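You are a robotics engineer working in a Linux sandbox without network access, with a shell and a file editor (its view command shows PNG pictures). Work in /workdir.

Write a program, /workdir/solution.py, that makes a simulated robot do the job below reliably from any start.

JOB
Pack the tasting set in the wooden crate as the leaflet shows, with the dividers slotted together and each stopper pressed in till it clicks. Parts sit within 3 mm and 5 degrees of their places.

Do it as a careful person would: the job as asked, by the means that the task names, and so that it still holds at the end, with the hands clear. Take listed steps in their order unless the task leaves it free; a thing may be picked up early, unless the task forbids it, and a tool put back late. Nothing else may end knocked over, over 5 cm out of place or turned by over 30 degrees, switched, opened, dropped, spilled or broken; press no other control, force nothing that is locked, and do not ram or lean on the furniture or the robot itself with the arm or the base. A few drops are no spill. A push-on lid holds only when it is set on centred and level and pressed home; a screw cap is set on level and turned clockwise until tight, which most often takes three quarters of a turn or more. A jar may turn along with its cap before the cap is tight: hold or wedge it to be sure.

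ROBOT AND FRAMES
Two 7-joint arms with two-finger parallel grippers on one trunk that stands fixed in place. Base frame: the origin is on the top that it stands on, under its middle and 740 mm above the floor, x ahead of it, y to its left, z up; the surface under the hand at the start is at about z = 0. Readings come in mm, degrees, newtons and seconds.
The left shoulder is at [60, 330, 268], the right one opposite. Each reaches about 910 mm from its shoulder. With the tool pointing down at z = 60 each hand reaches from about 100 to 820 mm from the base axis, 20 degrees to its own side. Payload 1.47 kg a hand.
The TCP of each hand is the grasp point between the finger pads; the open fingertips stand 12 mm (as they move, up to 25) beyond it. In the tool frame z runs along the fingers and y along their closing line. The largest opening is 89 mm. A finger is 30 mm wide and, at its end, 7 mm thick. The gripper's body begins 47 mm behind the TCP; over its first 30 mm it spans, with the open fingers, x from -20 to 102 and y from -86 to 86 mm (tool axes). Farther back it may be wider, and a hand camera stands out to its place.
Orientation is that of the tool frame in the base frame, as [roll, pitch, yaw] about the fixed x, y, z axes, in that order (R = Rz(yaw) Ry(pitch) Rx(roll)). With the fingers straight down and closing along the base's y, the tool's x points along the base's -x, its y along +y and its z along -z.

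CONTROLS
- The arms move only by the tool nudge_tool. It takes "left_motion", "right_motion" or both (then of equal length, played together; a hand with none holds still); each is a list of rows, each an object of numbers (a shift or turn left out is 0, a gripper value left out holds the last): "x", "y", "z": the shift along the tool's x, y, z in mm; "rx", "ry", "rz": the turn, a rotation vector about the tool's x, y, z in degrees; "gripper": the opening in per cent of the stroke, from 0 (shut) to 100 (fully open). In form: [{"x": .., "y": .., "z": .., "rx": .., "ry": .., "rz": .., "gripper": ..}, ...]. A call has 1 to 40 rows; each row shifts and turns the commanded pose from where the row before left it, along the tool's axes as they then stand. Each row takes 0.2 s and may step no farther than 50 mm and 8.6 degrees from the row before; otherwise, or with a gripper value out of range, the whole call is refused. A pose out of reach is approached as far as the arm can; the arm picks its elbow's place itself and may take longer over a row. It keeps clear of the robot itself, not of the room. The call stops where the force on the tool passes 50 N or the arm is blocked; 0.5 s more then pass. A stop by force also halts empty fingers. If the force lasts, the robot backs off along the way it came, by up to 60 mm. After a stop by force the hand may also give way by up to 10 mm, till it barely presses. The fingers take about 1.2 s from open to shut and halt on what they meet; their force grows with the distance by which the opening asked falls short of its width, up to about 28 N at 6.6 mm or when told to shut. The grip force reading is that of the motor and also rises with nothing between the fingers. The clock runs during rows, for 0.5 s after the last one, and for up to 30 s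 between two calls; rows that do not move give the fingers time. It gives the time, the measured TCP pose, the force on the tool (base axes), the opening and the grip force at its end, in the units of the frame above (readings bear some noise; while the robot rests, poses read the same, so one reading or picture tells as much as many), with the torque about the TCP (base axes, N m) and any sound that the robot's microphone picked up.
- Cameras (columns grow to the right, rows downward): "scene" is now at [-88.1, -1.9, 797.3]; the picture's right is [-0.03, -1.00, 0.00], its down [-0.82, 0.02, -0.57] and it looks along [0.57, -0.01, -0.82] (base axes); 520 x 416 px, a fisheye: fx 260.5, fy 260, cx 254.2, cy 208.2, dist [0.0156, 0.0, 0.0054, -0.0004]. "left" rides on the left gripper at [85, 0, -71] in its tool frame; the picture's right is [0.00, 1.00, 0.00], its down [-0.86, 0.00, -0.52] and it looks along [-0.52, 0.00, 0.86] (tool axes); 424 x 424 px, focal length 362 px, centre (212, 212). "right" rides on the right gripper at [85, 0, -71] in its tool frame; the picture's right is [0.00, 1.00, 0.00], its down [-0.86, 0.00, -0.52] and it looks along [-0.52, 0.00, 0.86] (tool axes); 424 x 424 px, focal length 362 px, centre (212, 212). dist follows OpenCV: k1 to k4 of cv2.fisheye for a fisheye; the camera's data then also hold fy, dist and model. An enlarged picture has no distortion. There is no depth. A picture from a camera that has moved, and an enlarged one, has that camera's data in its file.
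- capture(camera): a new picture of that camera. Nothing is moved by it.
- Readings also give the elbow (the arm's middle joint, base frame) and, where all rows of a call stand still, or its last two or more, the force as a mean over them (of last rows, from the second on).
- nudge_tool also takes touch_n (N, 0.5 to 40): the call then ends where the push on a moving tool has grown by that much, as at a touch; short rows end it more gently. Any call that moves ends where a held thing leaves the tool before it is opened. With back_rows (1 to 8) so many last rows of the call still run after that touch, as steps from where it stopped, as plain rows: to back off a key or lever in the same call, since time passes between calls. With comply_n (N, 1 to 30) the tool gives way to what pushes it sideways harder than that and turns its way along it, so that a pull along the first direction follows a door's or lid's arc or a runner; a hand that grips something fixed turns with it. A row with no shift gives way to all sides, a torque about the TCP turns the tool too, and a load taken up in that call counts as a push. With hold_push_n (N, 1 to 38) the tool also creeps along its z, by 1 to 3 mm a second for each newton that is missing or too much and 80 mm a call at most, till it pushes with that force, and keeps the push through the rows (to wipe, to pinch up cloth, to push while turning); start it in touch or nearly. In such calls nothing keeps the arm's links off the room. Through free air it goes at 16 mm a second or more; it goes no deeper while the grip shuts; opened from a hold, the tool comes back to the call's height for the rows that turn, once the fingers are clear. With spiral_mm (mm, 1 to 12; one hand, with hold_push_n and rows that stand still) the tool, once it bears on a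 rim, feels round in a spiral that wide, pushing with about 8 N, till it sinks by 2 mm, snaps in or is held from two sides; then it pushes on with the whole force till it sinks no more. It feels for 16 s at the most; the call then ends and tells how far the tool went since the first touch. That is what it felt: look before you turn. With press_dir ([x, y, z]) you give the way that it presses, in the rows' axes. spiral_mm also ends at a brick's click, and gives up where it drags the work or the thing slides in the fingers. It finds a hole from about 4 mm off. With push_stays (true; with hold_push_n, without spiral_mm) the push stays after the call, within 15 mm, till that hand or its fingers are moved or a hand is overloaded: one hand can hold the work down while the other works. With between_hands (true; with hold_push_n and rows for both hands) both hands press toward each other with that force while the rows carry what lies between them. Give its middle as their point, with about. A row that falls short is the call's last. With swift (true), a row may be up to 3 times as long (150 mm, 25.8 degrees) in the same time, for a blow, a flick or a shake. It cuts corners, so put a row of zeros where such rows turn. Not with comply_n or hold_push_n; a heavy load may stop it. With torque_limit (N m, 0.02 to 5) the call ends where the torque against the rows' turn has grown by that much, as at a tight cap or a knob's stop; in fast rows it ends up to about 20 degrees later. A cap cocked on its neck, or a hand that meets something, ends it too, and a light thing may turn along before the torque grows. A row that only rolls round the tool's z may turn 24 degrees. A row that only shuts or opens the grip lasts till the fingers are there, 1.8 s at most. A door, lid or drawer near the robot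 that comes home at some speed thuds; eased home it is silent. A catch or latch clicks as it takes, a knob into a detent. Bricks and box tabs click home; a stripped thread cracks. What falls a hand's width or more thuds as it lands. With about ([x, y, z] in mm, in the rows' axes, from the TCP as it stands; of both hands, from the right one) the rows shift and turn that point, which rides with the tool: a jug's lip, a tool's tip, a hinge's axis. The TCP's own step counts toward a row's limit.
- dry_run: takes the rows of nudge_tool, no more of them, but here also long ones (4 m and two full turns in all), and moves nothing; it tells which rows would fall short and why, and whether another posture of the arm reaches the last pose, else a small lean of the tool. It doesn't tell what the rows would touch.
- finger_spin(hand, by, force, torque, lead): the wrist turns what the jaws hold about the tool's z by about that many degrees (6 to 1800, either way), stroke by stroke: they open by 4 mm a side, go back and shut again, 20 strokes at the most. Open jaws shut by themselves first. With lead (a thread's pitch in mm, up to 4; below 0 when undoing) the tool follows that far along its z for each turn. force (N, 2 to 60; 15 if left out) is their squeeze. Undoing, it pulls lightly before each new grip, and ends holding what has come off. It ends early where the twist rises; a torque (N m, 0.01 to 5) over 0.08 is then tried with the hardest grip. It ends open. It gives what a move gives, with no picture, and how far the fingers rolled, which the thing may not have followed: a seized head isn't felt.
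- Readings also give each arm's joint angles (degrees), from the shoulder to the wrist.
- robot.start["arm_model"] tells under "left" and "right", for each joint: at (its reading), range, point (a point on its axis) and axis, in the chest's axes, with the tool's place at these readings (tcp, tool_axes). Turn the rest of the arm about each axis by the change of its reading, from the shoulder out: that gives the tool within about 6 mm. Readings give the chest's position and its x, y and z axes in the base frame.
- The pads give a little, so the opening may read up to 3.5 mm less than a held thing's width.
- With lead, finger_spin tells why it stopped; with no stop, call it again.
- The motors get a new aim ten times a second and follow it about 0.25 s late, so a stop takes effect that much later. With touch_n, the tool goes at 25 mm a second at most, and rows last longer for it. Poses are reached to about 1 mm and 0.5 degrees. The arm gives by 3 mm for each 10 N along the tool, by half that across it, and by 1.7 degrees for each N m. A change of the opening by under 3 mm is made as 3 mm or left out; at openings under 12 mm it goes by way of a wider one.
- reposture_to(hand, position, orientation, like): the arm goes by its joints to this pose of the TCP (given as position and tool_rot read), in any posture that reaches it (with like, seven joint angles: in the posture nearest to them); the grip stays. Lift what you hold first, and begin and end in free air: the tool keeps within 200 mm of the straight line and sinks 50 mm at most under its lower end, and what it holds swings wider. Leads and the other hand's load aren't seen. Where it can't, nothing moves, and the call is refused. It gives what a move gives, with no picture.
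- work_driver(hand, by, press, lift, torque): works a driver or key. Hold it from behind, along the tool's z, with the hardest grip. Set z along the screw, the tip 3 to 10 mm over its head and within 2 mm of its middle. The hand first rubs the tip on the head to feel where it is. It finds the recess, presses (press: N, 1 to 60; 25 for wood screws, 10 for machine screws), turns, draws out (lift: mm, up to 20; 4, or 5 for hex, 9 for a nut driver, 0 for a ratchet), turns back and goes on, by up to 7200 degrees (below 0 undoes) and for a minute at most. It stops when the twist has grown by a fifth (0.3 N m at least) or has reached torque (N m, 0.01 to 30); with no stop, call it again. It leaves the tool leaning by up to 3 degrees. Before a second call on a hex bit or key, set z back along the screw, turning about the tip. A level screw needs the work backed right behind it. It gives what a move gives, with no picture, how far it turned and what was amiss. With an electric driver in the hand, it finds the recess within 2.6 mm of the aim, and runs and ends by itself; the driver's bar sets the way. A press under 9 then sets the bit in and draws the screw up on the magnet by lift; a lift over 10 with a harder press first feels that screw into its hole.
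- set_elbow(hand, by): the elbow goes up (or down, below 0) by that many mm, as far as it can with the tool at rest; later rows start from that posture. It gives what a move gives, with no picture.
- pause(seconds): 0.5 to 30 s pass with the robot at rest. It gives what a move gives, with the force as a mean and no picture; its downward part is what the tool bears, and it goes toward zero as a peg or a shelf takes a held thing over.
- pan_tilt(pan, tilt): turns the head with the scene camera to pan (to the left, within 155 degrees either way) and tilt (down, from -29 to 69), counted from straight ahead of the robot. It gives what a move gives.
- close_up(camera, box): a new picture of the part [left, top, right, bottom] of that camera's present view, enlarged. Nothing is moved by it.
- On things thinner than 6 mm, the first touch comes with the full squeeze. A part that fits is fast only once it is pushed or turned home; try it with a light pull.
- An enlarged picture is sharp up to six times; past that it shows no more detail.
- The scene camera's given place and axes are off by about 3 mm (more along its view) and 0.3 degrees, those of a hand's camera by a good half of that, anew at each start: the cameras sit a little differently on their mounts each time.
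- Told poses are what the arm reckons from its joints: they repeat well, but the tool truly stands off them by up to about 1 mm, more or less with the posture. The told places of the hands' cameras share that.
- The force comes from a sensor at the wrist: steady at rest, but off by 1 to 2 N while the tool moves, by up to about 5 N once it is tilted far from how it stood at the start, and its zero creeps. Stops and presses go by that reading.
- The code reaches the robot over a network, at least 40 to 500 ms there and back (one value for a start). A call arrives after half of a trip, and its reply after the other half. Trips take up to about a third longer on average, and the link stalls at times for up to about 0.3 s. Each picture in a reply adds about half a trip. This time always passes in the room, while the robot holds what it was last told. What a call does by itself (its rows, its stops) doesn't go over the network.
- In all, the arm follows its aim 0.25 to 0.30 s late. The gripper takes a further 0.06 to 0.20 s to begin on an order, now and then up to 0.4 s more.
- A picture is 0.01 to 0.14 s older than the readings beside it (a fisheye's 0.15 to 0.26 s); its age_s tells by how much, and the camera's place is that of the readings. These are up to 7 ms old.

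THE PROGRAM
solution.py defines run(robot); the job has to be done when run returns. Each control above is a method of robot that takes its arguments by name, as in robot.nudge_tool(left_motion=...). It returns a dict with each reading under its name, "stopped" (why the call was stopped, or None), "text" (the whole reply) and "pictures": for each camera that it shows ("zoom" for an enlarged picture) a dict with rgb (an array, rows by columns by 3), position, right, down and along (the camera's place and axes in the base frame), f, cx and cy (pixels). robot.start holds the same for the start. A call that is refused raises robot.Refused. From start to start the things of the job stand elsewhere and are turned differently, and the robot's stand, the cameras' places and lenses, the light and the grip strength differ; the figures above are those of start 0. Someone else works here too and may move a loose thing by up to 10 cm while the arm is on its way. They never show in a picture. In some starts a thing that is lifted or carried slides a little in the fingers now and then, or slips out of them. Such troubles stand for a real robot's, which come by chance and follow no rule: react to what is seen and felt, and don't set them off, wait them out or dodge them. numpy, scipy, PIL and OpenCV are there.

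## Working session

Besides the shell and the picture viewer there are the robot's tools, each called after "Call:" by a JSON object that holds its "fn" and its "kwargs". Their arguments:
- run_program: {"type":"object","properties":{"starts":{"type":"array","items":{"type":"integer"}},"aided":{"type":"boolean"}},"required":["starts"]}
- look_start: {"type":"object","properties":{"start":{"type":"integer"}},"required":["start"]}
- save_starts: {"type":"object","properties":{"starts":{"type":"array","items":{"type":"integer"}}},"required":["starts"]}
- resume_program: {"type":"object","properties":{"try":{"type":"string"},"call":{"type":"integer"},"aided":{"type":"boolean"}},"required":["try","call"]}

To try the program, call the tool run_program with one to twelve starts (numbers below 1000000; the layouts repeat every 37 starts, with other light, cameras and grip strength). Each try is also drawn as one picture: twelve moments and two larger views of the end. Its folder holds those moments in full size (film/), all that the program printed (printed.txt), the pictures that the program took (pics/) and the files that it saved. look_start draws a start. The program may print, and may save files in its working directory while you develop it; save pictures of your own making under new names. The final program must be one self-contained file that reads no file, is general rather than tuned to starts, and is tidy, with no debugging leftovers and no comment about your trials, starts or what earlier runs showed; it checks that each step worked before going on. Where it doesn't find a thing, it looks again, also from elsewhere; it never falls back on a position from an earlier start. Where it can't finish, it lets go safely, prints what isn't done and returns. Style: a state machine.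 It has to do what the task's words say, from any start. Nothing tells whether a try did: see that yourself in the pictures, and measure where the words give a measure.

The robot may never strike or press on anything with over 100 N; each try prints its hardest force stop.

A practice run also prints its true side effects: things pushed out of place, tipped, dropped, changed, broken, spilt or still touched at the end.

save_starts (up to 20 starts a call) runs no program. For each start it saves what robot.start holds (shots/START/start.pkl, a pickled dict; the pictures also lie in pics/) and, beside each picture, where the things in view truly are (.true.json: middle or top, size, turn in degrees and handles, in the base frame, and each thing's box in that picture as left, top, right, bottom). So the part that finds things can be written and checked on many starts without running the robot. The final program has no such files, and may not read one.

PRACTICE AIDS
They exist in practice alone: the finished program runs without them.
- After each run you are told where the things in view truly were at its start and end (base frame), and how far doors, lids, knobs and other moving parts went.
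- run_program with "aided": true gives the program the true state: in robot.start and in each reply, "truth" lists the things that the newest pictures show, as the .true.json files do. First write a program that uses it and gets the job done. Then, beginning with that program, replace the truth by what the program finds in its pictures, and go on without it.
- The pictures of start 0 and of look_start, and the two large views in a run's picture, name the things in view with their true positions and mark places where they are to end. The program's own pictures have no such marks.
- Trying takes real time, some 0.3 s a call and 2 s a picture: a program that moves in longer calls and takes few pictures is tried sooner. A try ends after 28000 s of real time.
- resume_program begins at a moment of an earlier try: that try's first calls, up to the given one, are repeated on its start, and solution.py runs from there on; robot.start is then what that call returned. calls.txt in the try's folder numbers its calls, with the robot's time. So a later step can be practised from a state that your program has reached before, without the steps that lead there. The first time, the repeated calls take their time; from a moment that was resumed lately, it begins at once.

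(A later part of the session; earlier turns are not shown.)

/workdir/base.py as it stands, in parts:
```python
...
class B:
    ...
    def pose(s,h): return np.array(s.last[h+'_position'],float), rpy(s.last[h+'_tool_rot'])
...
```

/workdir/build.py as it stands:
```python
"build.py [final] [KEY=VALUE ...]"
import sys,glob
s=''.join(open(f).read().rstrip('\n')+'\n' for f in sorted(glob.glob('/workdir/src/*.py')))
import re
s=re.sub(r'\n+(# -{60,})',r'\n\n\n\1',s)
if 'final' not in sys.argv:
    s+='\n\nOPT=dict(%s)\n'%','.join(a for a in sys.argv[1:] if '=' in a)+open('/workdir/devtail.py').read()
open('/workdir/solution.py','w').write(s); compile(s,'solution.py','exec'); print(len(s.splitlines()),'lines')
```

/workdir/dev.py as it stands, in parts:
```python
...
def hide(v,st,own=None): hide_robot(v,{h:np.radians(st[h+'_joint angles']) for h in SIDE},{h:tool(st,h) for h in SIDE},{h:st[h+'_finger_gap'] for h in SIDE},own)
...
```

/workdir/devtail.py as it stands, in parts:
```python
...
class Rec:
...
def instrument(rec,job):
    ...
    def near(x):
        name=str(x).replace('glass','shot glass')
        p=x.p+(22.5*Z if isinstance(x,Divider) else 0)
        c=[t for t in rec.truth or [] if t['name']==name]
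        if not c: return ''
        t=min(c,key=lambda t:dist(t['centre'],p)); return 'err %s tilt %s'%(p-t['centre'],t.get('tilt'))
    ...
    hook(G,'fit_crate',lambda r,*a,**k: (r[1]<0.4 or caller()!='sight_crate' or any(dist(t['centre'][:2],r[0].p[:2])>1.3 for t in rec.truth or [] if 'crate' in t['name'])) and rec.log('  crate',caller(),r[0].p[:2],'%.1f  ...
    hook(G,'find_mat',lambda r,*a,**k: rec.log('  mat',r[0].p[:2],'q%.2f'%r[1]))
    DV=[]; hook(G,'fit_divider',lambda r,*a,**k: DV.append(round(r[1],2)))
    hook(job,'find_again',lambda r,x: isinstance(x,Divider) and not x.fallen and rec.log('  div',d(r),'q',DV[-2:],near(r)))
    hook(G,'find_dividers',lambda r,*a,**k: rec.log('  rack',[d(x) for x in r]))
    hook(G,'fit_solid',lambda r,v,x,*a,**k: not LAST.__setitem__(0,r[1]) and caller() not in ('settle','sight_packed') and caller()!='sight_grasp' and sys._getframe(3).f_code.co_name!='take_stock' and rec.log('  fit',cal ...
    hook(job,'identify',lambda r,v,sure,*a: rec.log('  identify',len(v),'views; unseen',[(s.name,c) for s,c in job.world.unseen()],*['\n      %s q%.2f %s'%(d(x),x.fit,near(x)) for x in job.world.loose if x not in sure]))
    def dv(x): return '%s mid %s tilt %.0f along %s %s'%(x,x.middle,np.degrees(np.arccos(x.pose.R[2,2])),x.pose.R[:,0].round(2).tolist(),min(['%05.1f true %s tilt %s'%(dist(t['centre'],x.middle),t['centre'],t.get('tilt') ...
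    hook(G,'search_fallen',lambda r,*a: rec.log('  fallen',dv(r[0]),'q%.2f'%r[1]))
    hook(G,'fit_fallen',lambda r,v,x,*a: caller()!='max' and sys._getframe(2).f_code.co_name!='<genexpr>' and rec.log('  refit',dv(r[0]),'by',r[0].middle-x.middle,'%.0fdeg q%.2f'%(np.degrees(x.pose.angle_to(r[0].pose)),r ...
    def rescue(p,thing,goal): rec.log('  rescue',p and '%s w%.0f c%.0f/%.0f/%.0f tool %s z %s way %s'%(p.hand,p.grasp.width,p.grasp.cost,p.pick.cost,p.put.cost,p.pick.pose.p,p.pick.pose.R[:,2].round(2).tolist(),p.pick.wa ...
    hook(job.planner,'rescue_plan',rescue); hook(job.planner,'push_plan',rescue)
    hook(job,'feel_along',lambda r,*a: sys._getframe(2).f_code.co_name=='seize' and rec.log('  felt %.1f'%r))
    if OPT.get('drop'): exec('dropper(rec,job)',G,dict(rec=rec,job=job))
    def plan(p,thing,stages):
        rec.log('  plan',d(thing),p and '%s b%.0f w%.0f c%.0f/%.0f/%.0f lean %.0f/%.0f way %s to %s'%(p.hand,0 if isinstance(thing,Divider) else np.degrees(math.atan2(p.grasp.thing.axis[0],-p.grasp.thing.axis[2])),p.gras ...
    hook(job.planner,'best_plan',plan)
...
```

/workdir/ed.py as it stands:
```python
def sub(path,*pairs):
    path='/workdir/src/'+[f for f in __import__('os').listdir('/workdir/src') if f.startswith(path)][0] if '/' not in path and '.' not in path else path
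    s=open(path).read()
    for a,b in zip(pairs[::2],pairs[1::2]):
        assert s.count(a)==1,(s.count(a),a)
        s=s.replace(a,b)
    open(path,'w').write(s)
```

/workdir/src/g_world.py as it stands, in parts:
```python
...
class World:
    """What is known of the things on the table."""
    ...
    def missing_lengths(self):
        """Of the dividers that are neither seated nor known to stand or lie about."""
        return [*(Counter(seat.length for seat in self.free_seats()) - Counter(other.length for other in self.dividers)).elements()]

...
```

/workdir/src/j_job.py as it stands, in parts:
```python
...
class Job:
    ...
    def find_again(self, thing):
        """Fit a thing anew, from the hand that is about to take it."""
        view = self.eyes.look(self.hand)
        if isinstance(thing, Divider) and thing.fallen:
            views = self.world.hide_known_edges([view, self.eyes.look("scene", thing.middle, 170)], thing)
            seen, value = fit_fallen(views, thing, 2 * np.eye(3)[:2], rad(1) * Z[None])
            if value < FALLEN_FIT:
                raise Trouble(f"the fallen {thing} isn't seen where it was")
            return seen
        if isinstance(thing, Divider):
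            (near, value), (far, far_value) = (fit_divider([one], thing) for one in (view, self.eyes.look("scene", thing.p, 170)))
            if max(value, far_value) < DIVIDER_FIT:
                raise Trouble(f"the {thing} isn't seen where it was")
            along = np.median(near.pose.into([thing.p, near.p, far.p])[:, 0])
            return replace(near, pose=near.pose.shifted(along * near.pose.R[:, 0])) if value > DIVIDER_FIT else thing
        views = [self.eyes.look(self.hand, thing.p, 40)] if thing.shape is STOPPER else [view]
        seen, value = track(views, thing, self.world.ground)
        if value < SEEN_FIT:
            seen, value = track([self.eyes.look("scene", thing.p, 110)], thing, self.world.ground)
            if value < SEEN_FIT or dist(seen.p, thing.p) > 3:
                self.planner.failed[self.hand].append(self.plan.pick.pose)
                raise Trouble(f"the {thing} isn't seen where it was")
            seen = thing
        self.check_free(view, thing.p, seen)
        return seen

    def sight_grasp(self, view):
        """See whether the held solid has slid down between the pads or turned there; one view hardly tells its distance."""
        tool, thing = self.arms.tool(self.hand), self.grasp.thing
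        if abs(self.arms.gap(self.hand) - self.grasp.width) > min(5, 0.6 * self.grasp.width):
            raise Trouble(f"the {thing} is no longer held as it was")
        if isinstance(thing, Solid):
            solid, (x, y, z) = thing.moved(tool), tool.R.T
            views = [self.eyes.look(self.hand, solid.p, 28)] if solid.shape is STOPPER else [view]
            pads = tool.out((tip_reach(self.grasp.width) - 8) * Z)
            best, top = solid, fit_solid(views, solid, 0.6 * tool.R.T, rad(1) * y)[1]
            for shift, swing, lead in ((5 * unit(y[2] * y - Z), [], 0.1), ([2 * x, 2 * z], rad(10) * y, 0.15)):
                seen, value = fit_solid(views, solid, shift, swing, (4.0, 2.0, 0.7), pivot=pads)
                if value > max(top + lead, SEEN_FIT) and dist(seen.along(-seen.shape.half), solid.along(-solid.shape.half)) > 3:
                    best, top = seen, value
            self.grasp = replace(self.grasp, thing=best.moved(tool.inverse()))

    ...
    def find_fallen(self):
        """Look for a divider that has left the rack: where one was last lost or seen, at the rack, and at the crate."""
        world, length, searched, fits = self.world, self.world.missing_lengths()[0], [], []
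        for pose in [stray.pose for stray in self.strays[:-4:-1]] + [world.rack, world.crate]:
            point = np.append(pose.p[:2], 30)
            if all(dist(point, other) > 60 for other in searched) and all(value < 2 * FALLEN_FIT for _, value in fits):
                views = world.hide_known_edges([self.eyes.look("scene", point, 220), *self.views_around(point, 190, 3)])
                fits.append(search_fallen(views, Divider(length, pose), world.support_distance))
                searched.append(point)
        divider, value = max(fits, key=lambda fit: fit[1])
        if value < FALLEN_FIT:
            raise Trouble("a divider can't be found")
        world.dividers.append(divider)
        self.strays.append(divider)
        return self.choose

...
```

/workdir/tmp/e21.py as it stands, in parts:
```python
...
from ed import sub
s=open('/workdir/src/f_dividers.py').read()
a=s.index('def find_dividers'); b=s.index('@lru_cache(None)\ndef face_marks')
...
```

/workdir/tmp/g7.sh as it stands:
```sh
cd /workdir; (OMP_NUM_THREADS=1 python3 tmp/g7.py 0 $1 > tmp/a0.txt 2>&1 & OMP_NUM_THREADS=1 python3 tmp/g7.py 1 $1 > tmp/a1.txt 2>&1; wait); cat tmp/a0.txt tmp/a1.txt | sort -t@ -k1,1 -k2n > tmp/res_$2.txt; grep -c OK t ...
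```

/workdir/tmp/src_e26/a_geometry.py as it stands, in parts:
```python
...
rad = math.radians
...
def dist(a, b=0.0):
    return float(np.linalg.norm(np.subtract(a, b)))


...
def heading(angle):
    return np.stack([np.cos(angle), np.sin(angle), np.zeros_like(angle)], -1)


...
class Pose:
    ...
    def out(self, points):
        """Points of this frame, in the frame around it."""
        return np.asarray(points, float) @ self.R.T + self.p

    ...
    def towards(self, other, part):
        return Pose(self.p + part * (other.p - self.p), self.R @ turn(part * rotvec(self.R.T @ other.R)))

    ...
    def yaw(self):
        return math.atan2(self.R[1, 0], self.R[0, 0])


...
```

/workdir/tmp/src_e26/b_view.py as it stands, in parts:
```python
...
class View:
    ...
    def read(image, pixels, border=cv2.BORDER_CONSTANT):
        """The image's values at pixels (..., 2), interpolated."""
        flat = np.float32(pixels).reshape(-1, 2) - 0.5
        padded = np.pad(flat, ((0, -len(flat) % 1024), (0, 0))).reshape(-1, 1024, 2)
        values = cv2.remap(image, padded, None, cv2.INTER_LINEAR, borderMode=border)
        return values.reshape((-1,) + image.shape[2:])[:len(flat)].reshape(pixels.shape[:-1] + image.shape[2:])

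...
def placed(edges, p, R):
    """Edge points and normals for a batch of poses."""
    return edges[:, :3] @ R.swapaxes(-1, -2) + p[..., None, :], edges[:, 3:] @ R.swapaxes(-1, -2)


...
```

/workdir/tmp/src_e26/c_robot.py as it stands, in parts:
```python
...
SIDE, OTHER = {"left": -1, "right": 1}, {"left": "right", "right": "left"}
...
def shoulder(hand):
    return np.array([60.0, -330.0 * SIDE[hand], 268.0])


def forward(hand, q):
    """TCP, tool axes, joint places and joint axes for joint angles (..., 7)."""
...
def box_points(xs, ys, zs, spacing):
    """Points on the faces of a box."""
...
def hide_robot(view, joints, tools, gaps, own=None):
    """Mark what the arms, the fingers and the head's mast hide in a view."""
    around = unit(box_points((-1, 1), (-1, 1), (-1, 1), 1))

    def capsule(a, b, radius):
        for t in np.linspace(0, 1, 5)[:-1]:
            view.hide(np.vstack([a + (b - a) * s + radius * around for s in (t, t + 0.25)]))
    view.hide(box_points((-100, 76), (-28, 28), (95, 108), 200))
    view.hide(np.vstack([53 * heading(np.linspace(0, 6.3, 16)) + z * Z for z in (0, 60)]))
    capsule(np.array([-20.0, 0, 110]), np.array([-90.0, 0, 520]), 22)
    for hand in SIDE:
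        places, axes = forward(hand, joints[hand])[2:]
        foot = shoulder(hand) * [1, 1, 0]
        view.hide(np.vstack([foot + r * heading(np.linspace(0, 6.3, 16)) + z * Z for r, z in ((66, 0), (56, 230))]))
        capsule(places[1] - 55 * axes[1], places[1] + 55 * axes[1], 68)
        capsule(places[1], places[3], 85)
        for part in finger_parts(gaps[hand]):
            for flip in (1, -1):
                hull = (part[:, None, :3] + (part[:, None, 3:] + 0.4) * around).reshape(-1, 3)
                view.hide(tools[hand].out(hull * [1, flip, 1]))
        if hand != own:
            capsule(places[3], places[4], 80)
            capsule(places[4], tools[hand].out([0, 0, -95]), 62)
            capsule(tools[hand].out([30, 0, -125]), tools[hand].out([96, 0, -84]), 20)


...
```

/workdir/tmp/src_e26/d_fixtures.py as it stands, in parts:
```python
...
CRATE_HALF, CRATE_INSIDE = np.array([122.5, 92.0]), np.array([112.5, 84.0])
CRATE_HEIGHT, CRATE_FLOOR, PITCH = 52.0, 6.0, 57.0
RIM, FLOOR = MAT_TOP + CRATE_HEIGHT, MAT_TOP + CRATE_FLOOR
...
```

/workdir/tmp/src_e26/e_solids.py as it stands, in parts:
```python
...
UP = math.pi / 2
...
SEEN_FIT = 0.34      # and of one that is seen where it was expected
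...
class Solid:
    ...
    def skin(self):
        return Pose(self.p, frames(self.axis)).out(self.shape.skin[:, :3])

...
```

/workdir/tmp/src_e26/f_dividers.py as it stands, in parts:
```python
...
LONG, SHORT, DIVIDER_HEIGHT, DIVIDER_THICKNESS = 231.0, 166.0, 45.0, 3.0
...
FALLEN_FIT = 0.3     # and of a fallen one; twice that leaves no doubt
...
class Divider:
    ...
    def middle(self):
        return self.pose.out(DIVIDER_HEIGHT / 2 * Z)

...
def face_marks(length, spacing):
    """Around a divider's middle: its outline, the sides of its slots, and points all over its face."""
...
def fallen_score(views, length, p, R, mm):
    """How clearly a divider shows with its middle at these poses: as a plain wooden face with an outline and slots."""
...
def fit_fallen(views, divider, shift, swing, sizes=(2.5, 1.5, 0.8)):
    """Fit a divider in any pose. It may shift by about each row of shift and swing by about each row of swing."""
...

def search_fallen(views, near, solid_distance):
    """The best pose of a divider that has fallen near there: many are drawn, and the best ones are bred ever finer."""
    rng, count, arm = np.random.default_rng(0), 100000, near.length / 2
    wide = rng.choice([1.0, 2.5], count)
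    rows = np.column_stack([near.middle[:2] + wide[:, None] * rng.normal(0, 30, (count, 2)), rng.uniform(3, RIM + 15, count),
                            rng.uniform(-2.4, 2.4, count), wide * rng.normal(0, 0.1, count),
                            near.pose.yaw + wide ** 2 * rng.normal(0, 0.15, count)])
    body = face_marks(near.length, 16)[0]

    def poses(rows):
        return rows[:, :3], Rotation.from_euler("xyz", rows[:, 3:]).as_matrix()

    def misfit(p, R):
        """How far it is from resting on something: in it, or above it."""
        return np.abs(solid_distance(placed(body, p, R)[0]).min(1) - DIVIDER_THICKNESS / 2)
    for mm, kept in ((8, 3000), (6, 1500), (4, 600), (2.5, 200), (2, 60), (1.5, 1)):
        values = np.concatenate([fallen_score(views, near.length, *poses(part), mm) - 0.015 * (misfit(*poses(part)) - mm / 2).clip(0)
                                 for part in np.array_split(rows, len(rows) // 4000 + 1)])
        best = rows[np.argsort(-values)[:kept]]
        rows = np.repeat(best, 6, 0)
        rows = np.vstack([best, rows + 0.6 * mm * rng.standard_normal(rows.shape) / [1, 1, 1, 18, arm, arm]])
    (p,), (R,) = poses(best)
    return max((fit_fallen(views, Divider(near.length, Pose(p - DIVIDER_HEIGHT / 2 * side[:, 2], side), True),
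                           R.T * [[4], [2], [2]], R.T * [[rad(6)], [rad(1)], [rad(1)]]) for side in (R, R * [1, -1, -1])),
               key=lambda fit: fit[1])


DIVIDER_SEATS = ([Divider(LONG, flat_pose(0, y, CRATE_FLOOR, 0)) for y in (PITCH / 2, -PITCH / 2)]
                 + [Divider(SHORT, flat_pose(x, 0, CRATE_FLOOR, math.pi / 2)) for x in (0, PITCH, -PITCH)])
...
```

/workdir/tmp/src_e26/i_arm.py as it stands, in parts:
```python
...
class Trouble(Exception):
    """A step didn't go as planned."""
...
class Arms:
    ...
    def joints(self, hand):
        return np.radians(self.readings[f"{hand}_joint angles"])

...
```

```bash
cd /workdir && cat tmp/new2.py > tmp/new3.py && cat >> tmp/new3.py <<'E'
def hide_known_edges(self, views, but=None):
        (a, b), (c, d) = CRATE_INSIDE - 2, CRATE_HALF + 2
        rim = [box_points(xs, ys, (CRATE_HEIGHT, CRATE_HEIGHT), 300) for side in (1, -1)
               for xs, ys in (((side * a, side * c), (-d, d)), ((-c, c), (side * b, side * d)))]
        grid = [skin[skin[:, 2] > CRATE_HEIGHT - 5] for skin in (seat.skin(3.0) for seat in self.seated)]
        slots = [seat.pose.out(box_points((x - 5, x + 5), (-2, 2), (20, DIVIDER_HEIGHT), 300))
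                 for seat in self.seated if seat.length == LONG for x in (-PITCH, 0, PITCH)]
        feet = [skin[skin[:, 2] < CRATE_FLOOR] for skin in (seat.skin(3.0) for seat in self.seated)]
        hulls = [*map(self.crate.out, rim + grid + slots + feet)] + [other.skin(4.0 * other.fallen) for other in self.dividers if other is not but]
        for view, hull in product(views, hulls):
            view.hide(hull)
        return views
World.hide_known_edges=hide_known_edges
E
time bash tmp/g7.sh tmp/new3.py new3 | cut -c1-90; grep OK tmp/res_new3.txt | awk '{print $8}' | sort | tr '\n' ' '
```

```text
31
028_19@484 MISS near 120 true 1.14 got 0.37 err 140 ang 127 slots 0.42 sees 0.80 8s [439. 
028_19@685 MISS near 140 true 1.15 got 0.45 err 142 ang 127 slots 0.52 sees 0.71 8s [443. 
028_8@396 MISS near 210 true 0.61 got 0.30 err 192 ang 92 slots 0.42 sees 0.87 8s [357. 15
028_8@483 MISS near 212 true 0.54 got 0.37 err 172 ang 96 slots 0.24 sees 0.65 7s [377. 18
028_8@570 MISS near 211 true 0.55 got 0.28 err 194 ang 90 slots 0.40 sees 0.85 8s [357. 15
028_8@659 MISS near 212 true 0.54 got 0.32 err 201 ang 94 slots 0.21 sees 0.67 8s [376. 15
029_1@436 MISS near 202 true 0.42 got 0.37 err 246 ang 161 slots 0.28 sees 0.72 11s [267. 
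029_19@615 MISS near 145 true 1.13 got 0.37 err 224 ang 141 slots 0.32 sees 0.64 8s [352. 
029_8@612 MISS near 300 true 0.12 got 0.43 err 342 ang 90 slots 0.25 sees 0.69 8s [376. -2
030_22@305 MISS near 268 true 0.25 got 0.36 err 265 ang 60 slots 0.07 sees 0.59 11s [450. 
035_107@302 MISS near 180 true 0.56 got 0.40 err 175 ang 96 slots 0.20 sees 0.72 11s [467.
035_107@415 MISS near 226 true 0.68 got 0.44 err 216 ang 155 slots 0.33 sees 0.70 11s [296
035_107@517 MISS near 185 true 0.45 got 0.40 err 173 ang 81 slots 0.25 sees 0.68 11s [466.
035_107@534 MISS near 228 true 0.15 got 0.33 err 216 ang 58 slots 0.19 sees 0.61 11s [309.
035_107@681 MISS near 185 true 0.32 got 0.42 err 208 ang 158 slots 0.36 sees 0.71 11s [299
035_107@694 MISS near 226 true 0.69 got 0.45 err 219 ang 153 slots 0.34 sees 0.72 11s [297
035_107@795 MISS near 184 true 0.45 got 0.44 err 174 ang 87 slots 0.27 sees 0.69 11s [466.
035_107@811 MISS near 177 true 0.35 got 0.51 err 197 ang 157 slots 0.33 sees 0.61 11s [479
035_107@949 MISS near 202 true 0.48 got 0.48 err 196 ang 150 slots 0.34 sees 0.46 10s [471
035_107@964 MISS near 182 true 0.51 got 0.39 err 219 ang 66 slots 0.37 sees 0.71 11s [280.
035_107@1105 MISS near 182 true 0.34 got 0.39 err 201 ang 89 slots 0.15 sees 0.67 11s [301
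035_107@1239 MISS near 207 true 0.46 got 0.44 err 201 ang 112 slots 0.33 sees 0.48 11s [45
0.52 0.53 0.60 0.61 0.61 0.63 0.64 0.65 0.65 0.65 0.66 0.69 0.71 0.73 0.74 0.74 0.75 0.78 0.80 0.80 0.86 0.87 0.90 0.94 0.97 0.99 0.99 1.02 1.03 1.19 1.24 
real	4m37.934s
user	8m32.260s
sys	0m9.542s
```

```bash
cd /workdir && grep -n "def maximise" -A16 src/a_geometry.py && cp -r src tmp/src_e27 && cat > tmp/e28.py <<'E'
import sys; sys.path.insert(0,'/workdir')
from ed import sub
s=open('/workdir/src/f_dividers.py').read()
old=s[s.index('def search_fallen'):s.index('DIVIDER_SEATS =')]
new='''def row_poses(rows):
    """Places and turns for rows of x, y, z, roll, pitch and yaw."""
    return rows[:, :3], Rotation.from_euler("xyz", rows[:, 3:]).as_matrix()


def in_parts(function, rows):
    return np.concatenate([function(part) for part in np.array_split(rows, len(rows) // 4000 + 1)])


def come_to_rest(rows, length, solid_distance):
    """The rows of dividers' middles, each with the height and pitch at which it lies lowest on what is below it."""
    low, high, step = rows[:, :2].min(0) - length / 2 - 10, rows[:, :2].max(0) + length / 2 + 10, 4.0
    grid = np.stack(np.meshgrid(*map(np.arange, [*low, 1], [*high, RIM + 2], [step] * 3), indexing="ij"), -1)
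    heights = (grid[..., 2] * (solid_distance(grid) < step / 2)).max(-1)
    along, pitches = np.linspace(-length / 2, length / 2, round(length / 7)), np.radians(np.arange(-36, 37, 2))[:, None]
    face = along[:, None, None] * X + np.linspace(-0.5, 0.5, 5)[:, None] * DIVIDER_HEIGHT * Z

    def rest(part):
        p, R = row_poses(part * [1, 1, 0, 1, 0, 1])
        points = p[:, None, None] + face @ R.swapaxes(1, 2)[:, None]
        i, k = np.moveaxis(np.round((points[..., :2] - low) / step).astype(int), -1, 0)
        profile = (heights[i, k] - points[..., 2]).max(-1)[:, None]
        lifts = ((profile + along * np.tan(pitches)) * (np.abs(along) <= length / 2 * np.cos(pitches))).max(-1)
        return np.column_stack([p[:, :2], lifts.min(1), part[:, 3], pitches[lifts.argmin(1), 0], part[:, 5]])
    return in_parts(rest, rows)


def search_fallen(views, near, solid_distance, attempt):
    """The best pose of a divider that has fallen near there: many are drawn, and the best unlike ones are bred ever finer."""
    rng, count, length = np.random.default_rng(attempt), 120000, near.length
    rows = np.column_stack([near.middle[:2] + rng.normal(0, rng.choice([35, 80], (count, 1)), (count, 2)).clip(-160, 160),
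                            rng.uniform(3, RIM + 15, count), rng.uniform(-UP, UP, count),
                            rng.normal(0, rng.choice([0.08, 0.3], count)), rng.normal(near.pose.yaw, rng.choice([0.15, 0.9], count))])
    rows[count // 3:] = come_to_rest(rows[count // 3:], length, solid_distance)      # the others may be wedged
    body, scale = face_marks(length, 16)[0], np.array([1, 1, 1, 18, length / 2, length / 2])

    def merit(part):
        p, R = row_poses(part)
        misfit = np.abs(solid_distance(placed(body, p, R)[0]).min(1) - DIVIDER_THICKNESS / 2)       # in its support, or above it
        return fallen_score(views, length, p, R, mm) - 0.015 * (misfit - mm / 2).clip(0)
    for mm, kept, apart in ((8, 3000, 10), (6, 1500, 10), (4, 600, 10), (2.5, 200, 10), (2, 60, 10), (1.5, 4, 40)):
        rows = rows[np.argsort(-in_parts(merit, rows))]
        best = rows[np.sort(np.unique(np.round(rows * scale / apart), axis=0, return_index=True)[1])[:kept]]
        if mm == 4:     # from here on its slots count, so it is also tried one slot farther and upside down
            along = np.pad(PITCH * row_poses(best[:100])[1][:, :, 0], ((0, 0), (0, 3)))
            best = np.vstack([best, best[:100] + along, best[:100] - along])
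            best = np.vstack([best, best + [0, 0, 0, math.pi, 0, 0]])
        rows = np.vstack([best, rng.normal(np.repeat(best, 6, 0), 0.6 * mm / scale)])
    return max((fit_fallen(views, Divider(length, Pose(p - DIVIDER_HEIGHT / 2 * R[:, 2], R), True),
                           R.T * [[4], [2], [2]], R.T * [[rad(6)], [rad(1)], [rad(1)]]) for p, R in zip(*row_poses(best))),
               key=lambda fit: fit[1])


'''
sub('f',old,new)
sub('g','''        grid = [skin[skin[:, 2] > CRATE_HEIGHT - 5] for skin in (seat.skin(3.0) for seat in self.seated)]
        hulls = [*map(self.crate.out, rim + grid)] +''','''        skins = [seat.skin(3.0) for seat in self.seated]
        grid = [skin[edge] for skin in skins for edge in (skin[:, 2] > CRATE_HEIGHT - 5, skin[:, 2] < CRATE_FLOOR)]
        grid += [seat.pose.out(box_points((x - 5, x + 5), (-2, 2), (20, DIVIDER_HEIGHT), 300))
                 for seat in self.seated if seat.length == LONG for x in (-PITCH, 0, PITCH)]
        hulls = [*map(self.crate.out, rim + grid)] +''')
sub('j','''        """Look for a divider that has left the rack: where one was last lost or seen, at the rack, and at the crate."""
        world, length, searched, fits = self.world, self.world.missing_lengths()[0], [], []
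        for pose in [stray.pose for stray in self.strays[:-4:-1]] + [world.rack, world.crate]:
''','''        """Look for a divider that has left the rack: where one was last lost or seen, and from the rack to the crate."""
        world, length, searched, fits = self.world, self.world.missing_lengths()[0], [], []
        for pose in [stray.pose for stray in self.strays[:-4:-1]] + [world.rack.towards(world.crate, part) for part in (0, 0.5, 1)]:
''','''Divider(length, pose), world.support_distance))''','''Divider(length, pose), world.support_distance, self.troubles))''',
'''        if value < FALLEN_FIT:
            raise Trouble("a divider can't be found")
        world.dividers.append(divider)
        self.strays.append(divider)
''','''        if value < max(FALLEN_FIT, (1.75 - 0.25 * self.tries["search"]) * FALLEN_FIT):     # a doubtful one only after more looks
            self.tries["search"] += 1
            raise Trouble("a divider can't be found")
        world.dividers.append(divider)
        if value > 2 * FALLEN_FIT:
            self.strays.append(divider)
''',
'''                if value > max(top + lead, SEEN_FIT) and dist(seen.along(-seen.shape.half), solid.along(-solid.shape.half)) > 3:
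                    best, top = seen, value
''','''                if dist(seen.along(-seen.shape.half), solid.along(-solid.shape.half)) < 3:
                    top = max(top, value)
                elif value > max(top + lead, SEEN_FIT):
                    best, top = seen, value
''')
sub('c','''    view.hide(box_points((-100, 76), (-28, 28), (95, 108), 200))
    view.hide(np.vstack([53 * heading(np.linspace(0, 6.3, 16)) + z * Z for z in (0, 60)]))
    capsule(np.array([-20.0, 0, 110]), np.array([-90.0, 0, 520]), 22)
    for hand in SIDE:
        places, axes = forward(hand, joints[hand])[2:]
        foot = shoulder(hand) * [1, 1, 0]
        view.hide(np.vstack([foot + r * heading(np.linspace(0, 6.3, 16)) + z * Z for r, z in ((66, 0), (56, 230))]))
        capsule(places[1] - 55 * axes[1], places[1] + 55 * axes[1], 68)
        capsule(places[1], places[3], 85)
''','''    close = view.pose.p[2] < 340        # a hand's camera close to the things has the robot's trunk behind them
    if not close:
        view.hide(box_points((-100, 76), (-28, 28), (95, 108), 200))
        view.hide(np.vstack([53 * heading(np.linspace(0, 6.3, 16)) + z * Z for z in (0, 60)]))
        capsule(np.array([-20.0, 0, 110]), np.array([-90.0, 0, 520]), 22)
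    for hand in SIDE:
        places, axes = forward(hand, joints[hand])[2:]
        if not close:
            foot = shoulder(hand) * [1, 1, 0]
            view.hide(np.vstack([foot + r * heading(np.linspace(0, 6.3, 16)) + z * Z for r, z in ((66, 0), (56, 230))]))
            capsule(places[1] - 55 * axes[1], places[1] + 55 * axes[1], 68)
            capsule(places[1], places[3], 85)
''')
E
python3 tmp/e28.py && sed -i 's/search_fallen(views,c\[.stray.\],w.support_distance)/search_fallen(views,c["stray"],w.support_distance,1)/' tmp/g7.py && sed -i "s/lambda r,\*a: rec.log('  fallen'/lambda r,*a: rec.log('  fallen'/" devtail.py && cat > tmp/g7.sh <<'E'
cd /workdir; (OMP_NUM_THREADS=1 python3 tmp/g7.py 0 $2 > tmp/a0.txt 2>&1 & OMP_NUM_THREADS=1 python3 tmp/g7.py 1 $2 > tmp/a1.txt 2>&1; wait); cat tmp/a0.txt tmp/a1.txt | sort -t@ -k1,1 -k2n > tmp/res_$1.txt; grep -c OK tmp/res_$1.txt; grep -v OK tmp/res_$1.txt
E
bash tmp/g7.sh e28 | cut -c1-60 | awk '$4<175 || $8>0.47|| NF<4'
```

```text
114:def maximise(score, start, spread, rounds=8, size=80):
115-    """Cross-entropy search; score takes a batch of parameter rows. Gives the best row and its score."""
116-    rng = np.random.default_rng(0)
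117-    best, mean = np.array(start, float), np.array(start, float)
118-    spread = np.array(spread, float)
119-    cover, top = np.eye(len(spread)), -np.inf
120-    for _ in range(rounds):
121-        steps = rng.standard_normal((size, len(spread))) @ np.linalg.cholesky(cover).T
122-        rows = np.vstack([best, mean, mean + steps * spread])
123-        values = score(rows)
124-        order = np.argsort(-values)
125-        best, top = rows[order[0]], values[order[0]]
126-        elite = rows[order[:max(8, size // 6)]]
127-        steps = (elite - mean) / np.maximum(spread, 1e-9)
128-        cover = 0.25 * cover + 0.75 * steps.T @ steps / len(elite) + 1e-9 * np.eye(len(spread))
129-        mean = elite.mean(0)
130-    return best, float(top)
33
028_19@685 MISS near 140 true 1.15 got 0.45 err 140 ang 130 
035_107@811 MISS near 177 true 0.35 got 0.51 err 197 ang 157
035_107@949 MISS near 202 true 0.48 got 0.48 err 196 ang 152
```

```bash
cd /workdir && python3 build.py most=12
```

```text
2821 lines
```

Call:
{"fn": "run_program", "kwargs": {"starts": [142,138,146,112,117,118,119,126], "aided": true}}

```text
start 142: the program ran to its end; ended at 2993 s after 1997 calls; force stops 0; side effects: none; picture: runs/037_start142/film.png
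truly, at the start (base frame, mm): wooden crate middle [315.0, 80.0, 35.0], turned -90.0 degrees; long divider middle [355.0, 348.0, 32.0], turned -90.0 degrees; long divider middle [395.0, 348.0, 32.0], turned -90.0 degrees; short divider middle [235.0, 340.0, 32.0], turned -90.0 degrees; short divider middle [275.0, 340.0, 32.0], turned -90.0 degrees; short divider middle [315.0, 340.0, 32.0], turned -90.0 degrees; blue bottle middle [320.0, -304.0, 57.0], turned 139.0 degrees; blue shot glass middle [220.0, -92.0, 39.0], turned 90.0 degrees; blue shot glass middle [307.0, -156.0, 39.0], turned 90.0 degrees; blue shot glass middle [394.0, -220.0, 39.0], turned 90.0 degrees; green bottle middle [477.0, -371.0, 22.0], turned 24.0 degrees; green shot glass middle [110.0, -168.0, 19.0], turned 81.0 degrees; green shot glass middle [307.0, -92.0, 39.0], turned 90.0 degrees; green shot glass middle [505.0, -204.0, 19.0], turned 101.0 degrees; orange bottle middle [160.0, -389.0, 22.0], turned -2.0 degrees; orange shot glass middle [409.0, -127.0, 39.0], turned 110.0 degrees
truly, at the end (base frame, mm): wooden crate middle [317.0, 81.0, 35.0], turned -90.0 degrees; long divider middle [346.0, 80.0, 38.0], turned -90.0 degrees; long divider middle [289.0, 80.0, 38.0], turned -90.0 degrees; short divider middle [318.0, 136.0, 38.0], turned 180.0 degrees; short divider middle [318.0, 80.0, 38.0], turned -179.0 degrees; short divider middle [318.0, 22.0, 38.0], turned 180.0 degrees; blue bottle middle [376.0, 165.0, 63.0], turned 140.0 degrees; blue shot glass middle [373.0, 109.0, 45.0], turned 105.0 degrees; blue shot glass middle [374.0, 52.0, 45.0], turned 75.0 degrees; blue shot glass middle [394.0, -220.0, 39.0], turned 90.0 degrees; green bottle middle [318.0, 166.0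, 63.0], turned -49.0 degrees; green shot glass middle [110.0, -168.0, 19.0], turned 81.0 degrees; green shot glass middle [318.0, 108.0, 45.0], turned 88.0 degrees; green shot glass middle [505.0, -204.0, 19.0], turned 101.0 degrees; orange bottle middle [262.0, 166.0, 63.0], turned 48.0 degrees; orange shot glass middle [562.0, -326.0, 30.0], turned 109.0 degrees
Trouble in state press_stopper: the stopper isn't on its bottle
Trouble in state seat_solid: the orange glass doesn't go in
Trouble in state seat_solid: the orange glass doesn't go in
Trouble in state seat_solid: the orange glass doesn't go in
Trouble in state seat_solid: the orange glass doesn't go in
Trouble in state seat_solid: the orange glass doesn't go in
Trouble in state seat_solid: the orange glass doesn't go in
Trouble in state seat_solid: the orange glass doesn't go in
Trouble in state seat_solid: the orange glass doesn't go in
Trouble in state seat_solid: the orange glass doesn't go in
Trouble in state seat_solid: the orange glass doesn't go in
Trouble in state seat_solid: the orange glass doesn't go in
Trouble in state seat_solid: the orange glass doesn't go in
Not done: orange glass not packed, orange glass not packed, orange glass not packed, green glass not packed, green glass not packed, blue glass not packed, stopper of the orange bottle not clicked in
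calls 1997 clock 2992.6 cpu 97

start 138: the program ran to its end; ended at 2037 s after 1224 calls; force stops 0; side effects: none; picture: runs/037_start138/film.png
truly, at the start (base frame, mm): wooden crate middle [365.0, 30.0, 35.0], turned -90.0 degrees; long divider middle [405.0, 298.0, 32.0], turned -90.0 degrees; long divider middle [445.0, 298.0, 32.0], turned -90.0 degrees; short divider middle [285.0, 290.0, 32.0], turned -90.0 degrees; short divider middle [325.0, 290.0, 32.0], turned -90.0 degrees; short divider middle [365.0, 290.0, 32.0], turned -90.0 degrees; blue bottle middle [417.0, -426.0, 22.0], turned -177.0 degrees; blue shot glass middle [186.0, -325.0, 34.0], turned -145.0 degrees; blue shot glass middle [357.0, -206.0, 39.0], turned 90.0 degrees; blue shot glass middle [291.0, -185.0, 39.0], turned 39.0 degrees; green bottle middle [483.0, -340.0, 57.0], turned 173.0 degrees; green shot glass middle [270.0, -270.0, 39.0], turned 90.0 degrees; green shot glass middle [357.0, -142.0, 39.0], turned 90.0 degrees; green shot glass middle [561.0, -247.0, 20.0], turned -78.0 degrees; orange bottle middle [286.0, -353.0, 57.0], turned -163.0 degrees; orange shot glass middle [435.0, -175.0, 39.0], turned 148.0 degrees
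truly, at the end (base frame, mm): wooden crate middle [366.0, 30.0, 35.0], turned -90.0 degrees; long divider middle [395.0, 29.0, 38.0], turned -90.0 degrees; long divider middle [338.0, 29.0, 38.0], turned -90.0 degrees; short divider middle [367.0, 87.0, 38.0], turned 180.0 degrees; short divider middle [367.0, 29.0, 38.0], turned 180.0 degrees; short divider middle [366.0, -28.0, 38.0], turned -180.0 degrees; blue bottle middle [424.0, 116.0, 63.0], turned -124.0 degrees; blue shot glass middle [423.0, -55.0, 45.0], turned -102.0 degrees; blue shot glass middle [424.0, 0.0, 45.0], turned 105.0 degrees; blue shot glass middle [423.0, 58.0, 45.0], turned 39.0 degrees; green bottle middle [367.0, 114.0, 63.0], turned 174.0 degrees; green shot glass middle [366.0, 0.0, 45.0], turned 166.0 degrees; green shot glass middle [367.0, 58.0, 45.0], turned 90.0 degrees; green shot glass middle [366.0, -57.0, 45.0], turned 49.0 degrees; orange bottle middle [309.0, 116.0, 63.0], turned -164.0 degrees; orange shot glass middle [310.0, 58.0, 45.0], turned 153.0 degrees
Trouble in state take: stopped in row 5 (right hand): the held thing left the tool; the commanded pose is now the measured one
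Trouble in state take: stopped in row 5 (right hand): the held thing left the tool; the commanded pose is now the measured one
The tasting set is packed.
calls 1224 clock 2036.9 cpu 91

start 146: the program ran to its end; ended at 1970 s after 1265 calls; force stops 0; side effects: none; picture: runs/037_start146/film.png
truly, at the start (base frame, mm): wooden crate middle [365.0, 30.0, 35.0], turned -90.0 degrees; long divider middle [405.0, 298.0, 32.0], turned -90.0 degrees; long divider middle [445.0, 298.0, 32.0], turned -90.0 degrees; short divider middle [285.0, 290.0, 32.0], turned -90.0 degrees; short divider middle [325.0, 290.0, 32.0], turned -90.0 degrees; short divider middle [365.0, 290.0, 32.0], turned -90.0 degrees; blue bottle middle [365.0, -349.0, 57.0], turned 153.0 degrees; blue shot glass middle [270.0, -142.0, 39.0], turned 90.0 degrees; blue shot glass middle [357.0, -206.0, 39.0], turned 90.0 degrees; blue shot glass middle [558.0, -225.0, 19.0], turned 92.0 degrees; green bottle middle [483.0, -436.0, 22.0], turned 179.0 degrees; green shot glass middle [260.0, -217.0, 39.0], turned -33.0 degrees; green shot glass middle [357.0, -142.0, 39.0], turned 90.0 degrees; green shot glass middle [437.0, -240.0, 39.0], turned 75.0 degrees; orange bottle middle [180.0, -362.0, 51.0], turned 166.0 degrees; orange shot glass middle [444.0, -142.0, 39.0], turned 90.0 degrees
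truly, at the end (base frame, mm): wooden crate middle [365.0, 30.0, 35.0], turned -90.0 degrees; long divider middle [394.0, 29.0, 38.0], turned -90.0 degrees; long divider middle [337.0, 29.0, 38.0], turned -90.0 degrees; short divider middle [366.0, 86.0, 38.0], turned -180.0 degrees; short divider middle [366.0, 29.0, 38.0], turned -180.0 degrees; short divider middle [365.0, -27.0, 38.0], turned -180.0 degrees; blue bottle middle [423.0, 116.0, 63.0], turned 151.0 degrees; blue shot glass middle [422.0, 59.0, 45.0], turned 90.0 degrees; blue shot glass middle [421.0, 3.0, 45.0], turned 90.0 degrees; blue shot glass middle [423.0, -56.0, 45.0], turned -120.0 degrees; green bottle middle [365.0, 115.0, 63.0], turned 147.0 degrees; green shot glass middle [365.0, 2.0, 45.0], turned -78.0 degrees; green shot glass middle [364.0, 58.0, 45.0], turned 90.0 degrees; green shot glass middle [366.0, -56.0, 45.0], turned 165.0 degrees; orange bottle middle [309.0, 114.0, 63.0], turned 88.0 degrees; orange shot glass middle [308.0, 58.0, 45.0], turned 135.0 degrees
Trouble in state take: stopped in row 5 (left hand): the held thing left the tool; the commanded pose is now the measured one
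Trouble in state take: stopped in row 5 (right hand): the held thing left the tool; the commanded pose is now the measured one
Trouble in state take: the blue glass isn't seen where it was
The tasting set is packed.
calls 1265 clock 1969.7 cpu 96

start 112: the program ran to its end; ended at 1977 s after 1041 calls; force stops 0; side effects: none; picture: runs/037_start112/film.png
truly, at the start (base frame, mm): wooden crate middle [365.0, 30.0, 35.0], turned -90.0 degrees; long divider middle [405.0, 298.0, 32.0], turned -90.0 degrees; long divider middle [445.0, 298.0, 32.0], turned -90.0 degrees; short divider middle [285.0, 290.0, 32.0], turned -90.0 degrees; short divider middle [325.0, 290.0, 32.0], turned -90.0 degrees; short divider middle [365.0, 290.0, 32.0], turned -90.0 degrees; blue bottle middle [383.0, -352.0, 57.0], turned 43.0 degrees; blue shot glass middle [149.0, -160.0, 30.0], turned -1.0 degrees; blue shot glass middle [559.0, -239.0, 20.0], turned -92.0 degrees; blue shot glass middle [444.0, -270.0, 39.0], turned 90.0 degrees; green bottle middle [472.0, -354.0, 57.0], turned -92.0 degrees; green shot glass middle [207.0, -241.0, 39.0], turned -169.0 degrees; green shot glass middle [357.0, -142.0, 39.0], turned 90.0 degrees; green shot glass middle [444.0, -206.0, 39.0], turned 90.0 degrees; orange bottle middle [274.0, -311.0, 57.0], turned -42.0 degrees; orange shot glass middle [444.0, -142.0, 39.0], turned 90.0 degrees
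truly, at the end (base frame, mm): wooden crate middle [368.0, 31.0, 35.0], turned -90.0 degrees; long divider middle [397.0, 31.0, 38.0], turned -90.0 degrees; long divider middle [340.0, 31.0, 38.0], turned -90.0 degrees; short divider middle [369.0, 87.0, 38.0], turned 180.0 degrees; short divider middle [368.0, 31.0, 38.0], turned 180.0 degrees; short divider middle [369.0, -26.0, 38.0], turned 180.0 degrees; blue bottle middle [426.0, 117.0, 63.0], turned 44.0 degrees; blue shot glass middle [425.0, 59.0, 45.0], turned 14.0 degrees; blue shot glass middle [426.0, -55.0, 45.0], turned 34.0 degrees; blue shot glass middle [425.0, 1.0, 45.0], turned 105.0 degrees; green bottle middle [369.0, 117.0, 63.0], turned -92.0 degrees; green shot glass middle [369.0, -55.0, 45.0], turned -67.0 degrees; green shot glass middle [368.0, 59.0, 45.0], turned 150.0 degrees; green shot glass middle [368.0, 1.0, 45.0], turned 105.0 degrees; orange bottle middle [311.0, 117.0, 63.0], turned -44.0 degrees; orange shot glass middle [311.0, 58.0, 45.0], turned 89.0 degrees
Trouble in state take: the fingers didn't get hold of the orange glass
The tasting set is packed.
calls 1041 clock 1976.4 cpu 72

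start 117: the program ran to its end; ended at 1647 s after 1080 calls; force stops 0; side effects: none; picture: runs/037_start117/film.png
truly, at the start (base frame, mm): wooden crate middle [315.0, 130.0, 35.0], turned -90.0 degrees; long divider middle [355.0, 398.0, 32.0], turned -90.0 degrees; long divider middle [395.0, 398.0, 32.0], turned -90.0 degrees; short divider middle [235.0, 390.0, 32.0], turned -90.0 degrees; short divider middle [275.0, 390.0, 32.0], turned -90.0 degrees; short divider middle [315.0, 390.0, 32.0], turned -90.0 degrees; blue bottle middle [307.0, -234.0, 57.0], turned 90.0 degrees; blue shot glass middle [85.0, -54.0, 30.0], turned -177.0 degrees; blue shot glass middle [307.0, -106.0, 39.0], turned 90.0 degrees; blue shot glass middle [504.0, -194.0, 19.0], turned 98.0 degrees; green bottle middle [378.0, -204.0, 57.0], turned -76.0 degrees; green shot glass middle [89.0, -205.0, 30.0], turned -88.0 degrees; green shot glass middle [307.0, -42.0, 39.0], turned 90.0 degrees; green shot glass middle [394.0, -106.0, 39.0], turned 90.0 degrees; orange bottle middle [229.0, -332.0, 22.0], turned 170.0 degrees; orange shot glass middle [394.0, -42.0, 39.0], turned 90.0 degrees
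truly, at the end (base frame, mm): wooden crate middle [317.0, 131.0, 35.0], turned -90.0 degrees; long divider middle [346.0, 130.0, 38.0], turned -90.0 degrees; long divider middle [289.0, 130.0, 38.0], turned -90.0 degrees; short divider middle [318.0, 186.0, 38.0], turned -180.0 degrees; short divider middle [318.0, 129.0, 38.0], turned 180.0 degrees; short divider middle [316.0, 73.0, 38.0], turned -180.0 degrees; blue bottle middle [375.0, 215.0, 63.0], turned 90.0 degrees; blue shot glass middle [374.0, 100.0, 45.0], turned -162.0 degrees; blue shot glass middle [374.0, 158.0, 45.0], turned 15.0 degrees; blue shot glass middle [373.0, 45.0, 45.0], turned 94.0 degrees; green bottle middle [318.0, 215.0, 63.0], turned -77.0 degrees; green shot glass middle [316.0, 45.0, 45.0], turned -163.0 degrees; green shot glass middle [317.0, 158.0, 45.0], turned 90.0 degrees; green shot glass middle [316.0, 100.0, 45.0], turned 90.0 degrees; orange bottle middle [260.0, 218.0, 63.0], turned -49.0 degrees; orange shot glass middle [260.0, 158.0, 45.0], turned 150.0 degrees
The tasting set is packed.
calls 1080 clock 1646.8 cpu 64

start 118: the program ran to its end; ended at 1885 s after 1137 calls; force stops 0; side effects: none; picture: runs/037_start118/film.png
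truly, at the start (base frame, mm): wooden crate middle [365.0, 130.0, 35.0], turned -90.0 degrees; long divider middle [405.0, 398.0, 32.0], turned -90.0 degrees; long divider middle [445.0, 398.0, 32.0], turned -90.0 degrees; short divider middle [285.0, 390.0, 32.0], turned -90.0 degrees; short divider middle [325.0, 390.0, 32.0], turned -90.0 degrees; short divider middle [365.0, 390.0, 32.0], turned -90.0 degrees; blue bottle middle [411.0, -350.0, 24.0], turned 172.0 degrees; blue shot glass middle [117.0, -103.0, 30.0], turned 41.0 degrees; blue shot glass middle [357.0, -106.0, 39.0], turned 90.0 degrees; blue shot glass middle [444.0, -170.0, 39.0], turned 90.0 degrees; green bottle middle [494.0, -254.0, 57.0], turned -121.0 degrees; green shot glass middle [260.0, -188.0, 39.0], turned -90.0 degrees; green shot glass middle [357.0, -42.0, 39.0], turned 90.0 degrees; green shot glass middle [560.0, -143.0, 20.0], turned 89.0 degrees; orange bottle middle [206.0, -340.0, 22.0], turned 175.0 degrees; orange shot glass middle [444.0, -42.0, 39.0], turned 90.0 degrees
truly, at the end (base frame, mm): wooden crate middle [365.0, 131.0, 35.0], turned -90.0 degrees; long divider middle [393.0, 131.0, 38.0], turned -90.0 degrees; long divider middle [336.0, 131.0, 38.0], turned -90.0 degrees; short divider middle [364.0, 188.0, 38.0], turned 180.0 degrees; short divider middle [364.0, 132.0, 38.0], turned -180.0 degrees; short divider middle [364.0, 74.0, 38.0], turned -180.0 degrees; blue bottle middle [422.0, 218.0, 63.0], turned 124.0 degrees; blue shot glass middle [421.0, 46.0, 45.0], turned 41.0 degrees; blue shot glass middle [422.0, 159.0, 45.0], turned 85.0 degrees; blue shot glass middle [420.0, 102.0, 45.0], turned 90.0 degrees; green bottle middle [364.0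, 217.0, 63.0], turned -122.0 degrees; green shot glass middle [365.0, 103.0, 45.0], turned -75.0 degrees; green shot glass middle [364.0, 160.0, 45.0], turned 120.0 degrees; green shot glass middle [365.0, 46.0, 45.0], turned 50.0 degrees; orange bottle middle [307.0, 217.0, 63.0], turned 176.0 degrees; orange shot glass middle [307.0, 158.0, 45.0], turned 76.0 degrees
The tasting set is packed.
calls 1137 clock 1884.5 cpu 100

start 119: the program ran to its end; ended at 1418 s after 993 calls; force stops 0; side effects: none; picture: runs/037_start119/film.png
truly, at the start (base frame, mm): wooden crate middle [365.0, 80.0, 35.0], turned -90.0 degrees; long divider middle [405.0, 348.0, 32.0], turned -90.0 degrees; long divider middle [445.0, 348.0, 32.0], turned -90.0 degrees; short divider middle [285.0, 340.0, 32.0], turned -90.0 degrees; short divider middle [325.0, 340.0, 32.0], turned -90.0 degrees; short divider middle [365.0, 340.0, 32.0], turned -90.0 degrees; blue bottle middle [357.0, -284.0, 57.0], turned 90.0 degrees; blue shot glass middle [270.0, -92.0, 39.0], turned 90.0 degrees; blue shot glass middle [357.0, -156.0, 39.0], turned 90.0 degrees; blue shot glass middle [444.0, -244.0, 39.0], turned 158.0 degrees; green bottle middle [463.0, -379.0, 22.0], turned 6.0 degrees; green shot glass middle [98.0, -209.0, 30.0], turned -80.0 degrees; green shot glass middle [357.0, -92.0, 39.0], turned 90.0 degrees; green shot glass middle [475.0, -157.0, 39.0], turned 134.0 degrees; orange bottle middle [277.0, -157.0, 57.0], turned 82.0 degrees; orange shot glass middle [444.0, -92.0, 39.0], turned 90.0 degrees
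truly, at the end (base frame, mm): wooden crate middle [365.0, 81.0, 35.0], turned -90.0 degrees; long divider middle [392.0, 80.0, 38.0], turned -90.0 degrees; long divider middle [336.0, 80.0, 38.0], turned -90.0 degrees; short divider middle [364.0, 137.0, 38.0], turned -180.0 degrees; short divider middle [364.0, 80.0, 38.0], turned -180.0 degrees; short divider middle [364.0, 23.0, 38.0], turned -180.0 degrees; blue bottle middle [421.0, 166.0, 63.0], turned 90.0 degrees; blue shot glass middle [421.0, 110.0, 45.0], turned 90.0 degrees; blue shot glass middle [421.0, 52.0, 45.0], turned 90.0 degrees; blue shot glass middle [422.0, -4.0, 45.0], turned 143.0 degrees; green bottle middle [365.0, 166.0, 63.0], turned -99.0 degrees; green shot glass middle [365.0, -6.0, 45.0], turned -73.0 degrees; green shot glass middle [365.0, 109.0, 45.0], turned 86.0 degrees; green shot glass middle [364.0, 53.0, 45.0], turned 134.0 degrees; orange bottle middle [308.0, 166.0, 63.0], turned 81.0 degrees; orange shot glass middle [307.0, 109.0, 45.0], turned 105.0 degrees
The tasting set is packed.
calls 993 clock 1418.2 cpu 73

start 126: the program ran to its end; ended at 1825 s after 1211 calls; force stops 0; side effects: none; picture: runs/037_start126/film.png
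truly, at the start (base frame, mm): wooden crate middle [365.0, 30.0, 35.0], turned -90.0 degrees; long divider middle [405.0, 298.0, 32.0], turned -90.0 degrees; long divider middle [445.0, 298.0, 32.0], turned -90.0 degrees; short divider middle [285.0, 290.0, 32.0], turned -90.0 degrees; short divider middle [325.0, 290.0, 32.0], turned -90.0 degrees; short divider middle [365.0, 290.0, 32.0], turned -90.0 degrees; blue bottle middle [331.0, -335.0, 57.0], turned -81.0 degrees; blue shot glass middle [270.0, -142.0, 39.0], turned 90.0 degrees; blue shot glass middle [357.0, -206.0, 39.0], turned 90.0 degrees; blue shot glass middle [444.0, -270.0, 39.0], turned 90.0 degrees; green bottle middle [482.0, -366.0, 57.0], turned -5.0 degrees; green shot glass middle [149.0, -208.0, 20.0], turned -91.0 degrees; green shot glass middle [357.0, -142.0, 39.0], turned 90.0 degrees; green shot glass middle [444.0, -206.0, 39.0], turned 90.0 degrees; orange bottle middle [258.0, -425.0, 22.0], turned -2.0 degrees; orange shot glass middle [444.0, -142.0, 39.0], turned 90.0 degrees
truly, at the end (base frame, mm): wooden crate middle [366.0, 31.0, 35.0], turned -90.0 degrees; long divider middle [395.0, 30.0, 38.0], turned -90.0 degrees; long divider middle [338.0, 30.0, 38.0], turned -90.0 degrees; short divider middle [366.0, 87.0, 38.0], turned 180.0 degrees; short divider middle [366.0, 30.0, 38.0], turned 180.0 degrees; short divider middle [366.0, -27.0, 38.0], turned 180.0 degrees; blue bottle middle [422.0, 117.0, 63.0], turned -81.0 degrees; blue shot glass middle [423.0, 58.0, 45.0], turned 94.0 degrees; blue shot glass middle [422.0, -56.0, 45.0], turned 166.0 degrees; blue shot glass middle [424.0, 1.0, 45.0], turned 166.0 degrees; green bottle middle [366.0, 117.0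, 63.0], turned -5.0 degrees; green shot glass middle [366.0, -54.0, 45.0], turned 105.0 degrees; green shot glass middle [364.0, 58.0, 45.0], turned 90.0 degrees; green shot glass middle [366.0, 3.0, 45.0], turned 75.0 degrees; orange bottle middle [310.0, 115.0, 63.0], turned 75.0 degrees; orange shot glass middle [309.0, 58.0, 45.0], turned 135.0 degrees
Trouble in state take: stopped in row 5 (right hand): the held thing left the tool; the commanded pose is now the measured one
Trouble in state take: the orange bottle isn't seen where it was
Trouble in state take: stopped in row 5 (right hand): the held thing left the tool; the commanded pose is now the measured one
Trouble in state carry: stopped in row 10 (right hand): the held thing left the tool; the commanded pose is now the measured one
The tasting set is packed.
calls 1211 clock 1824.5 cpu 93
```

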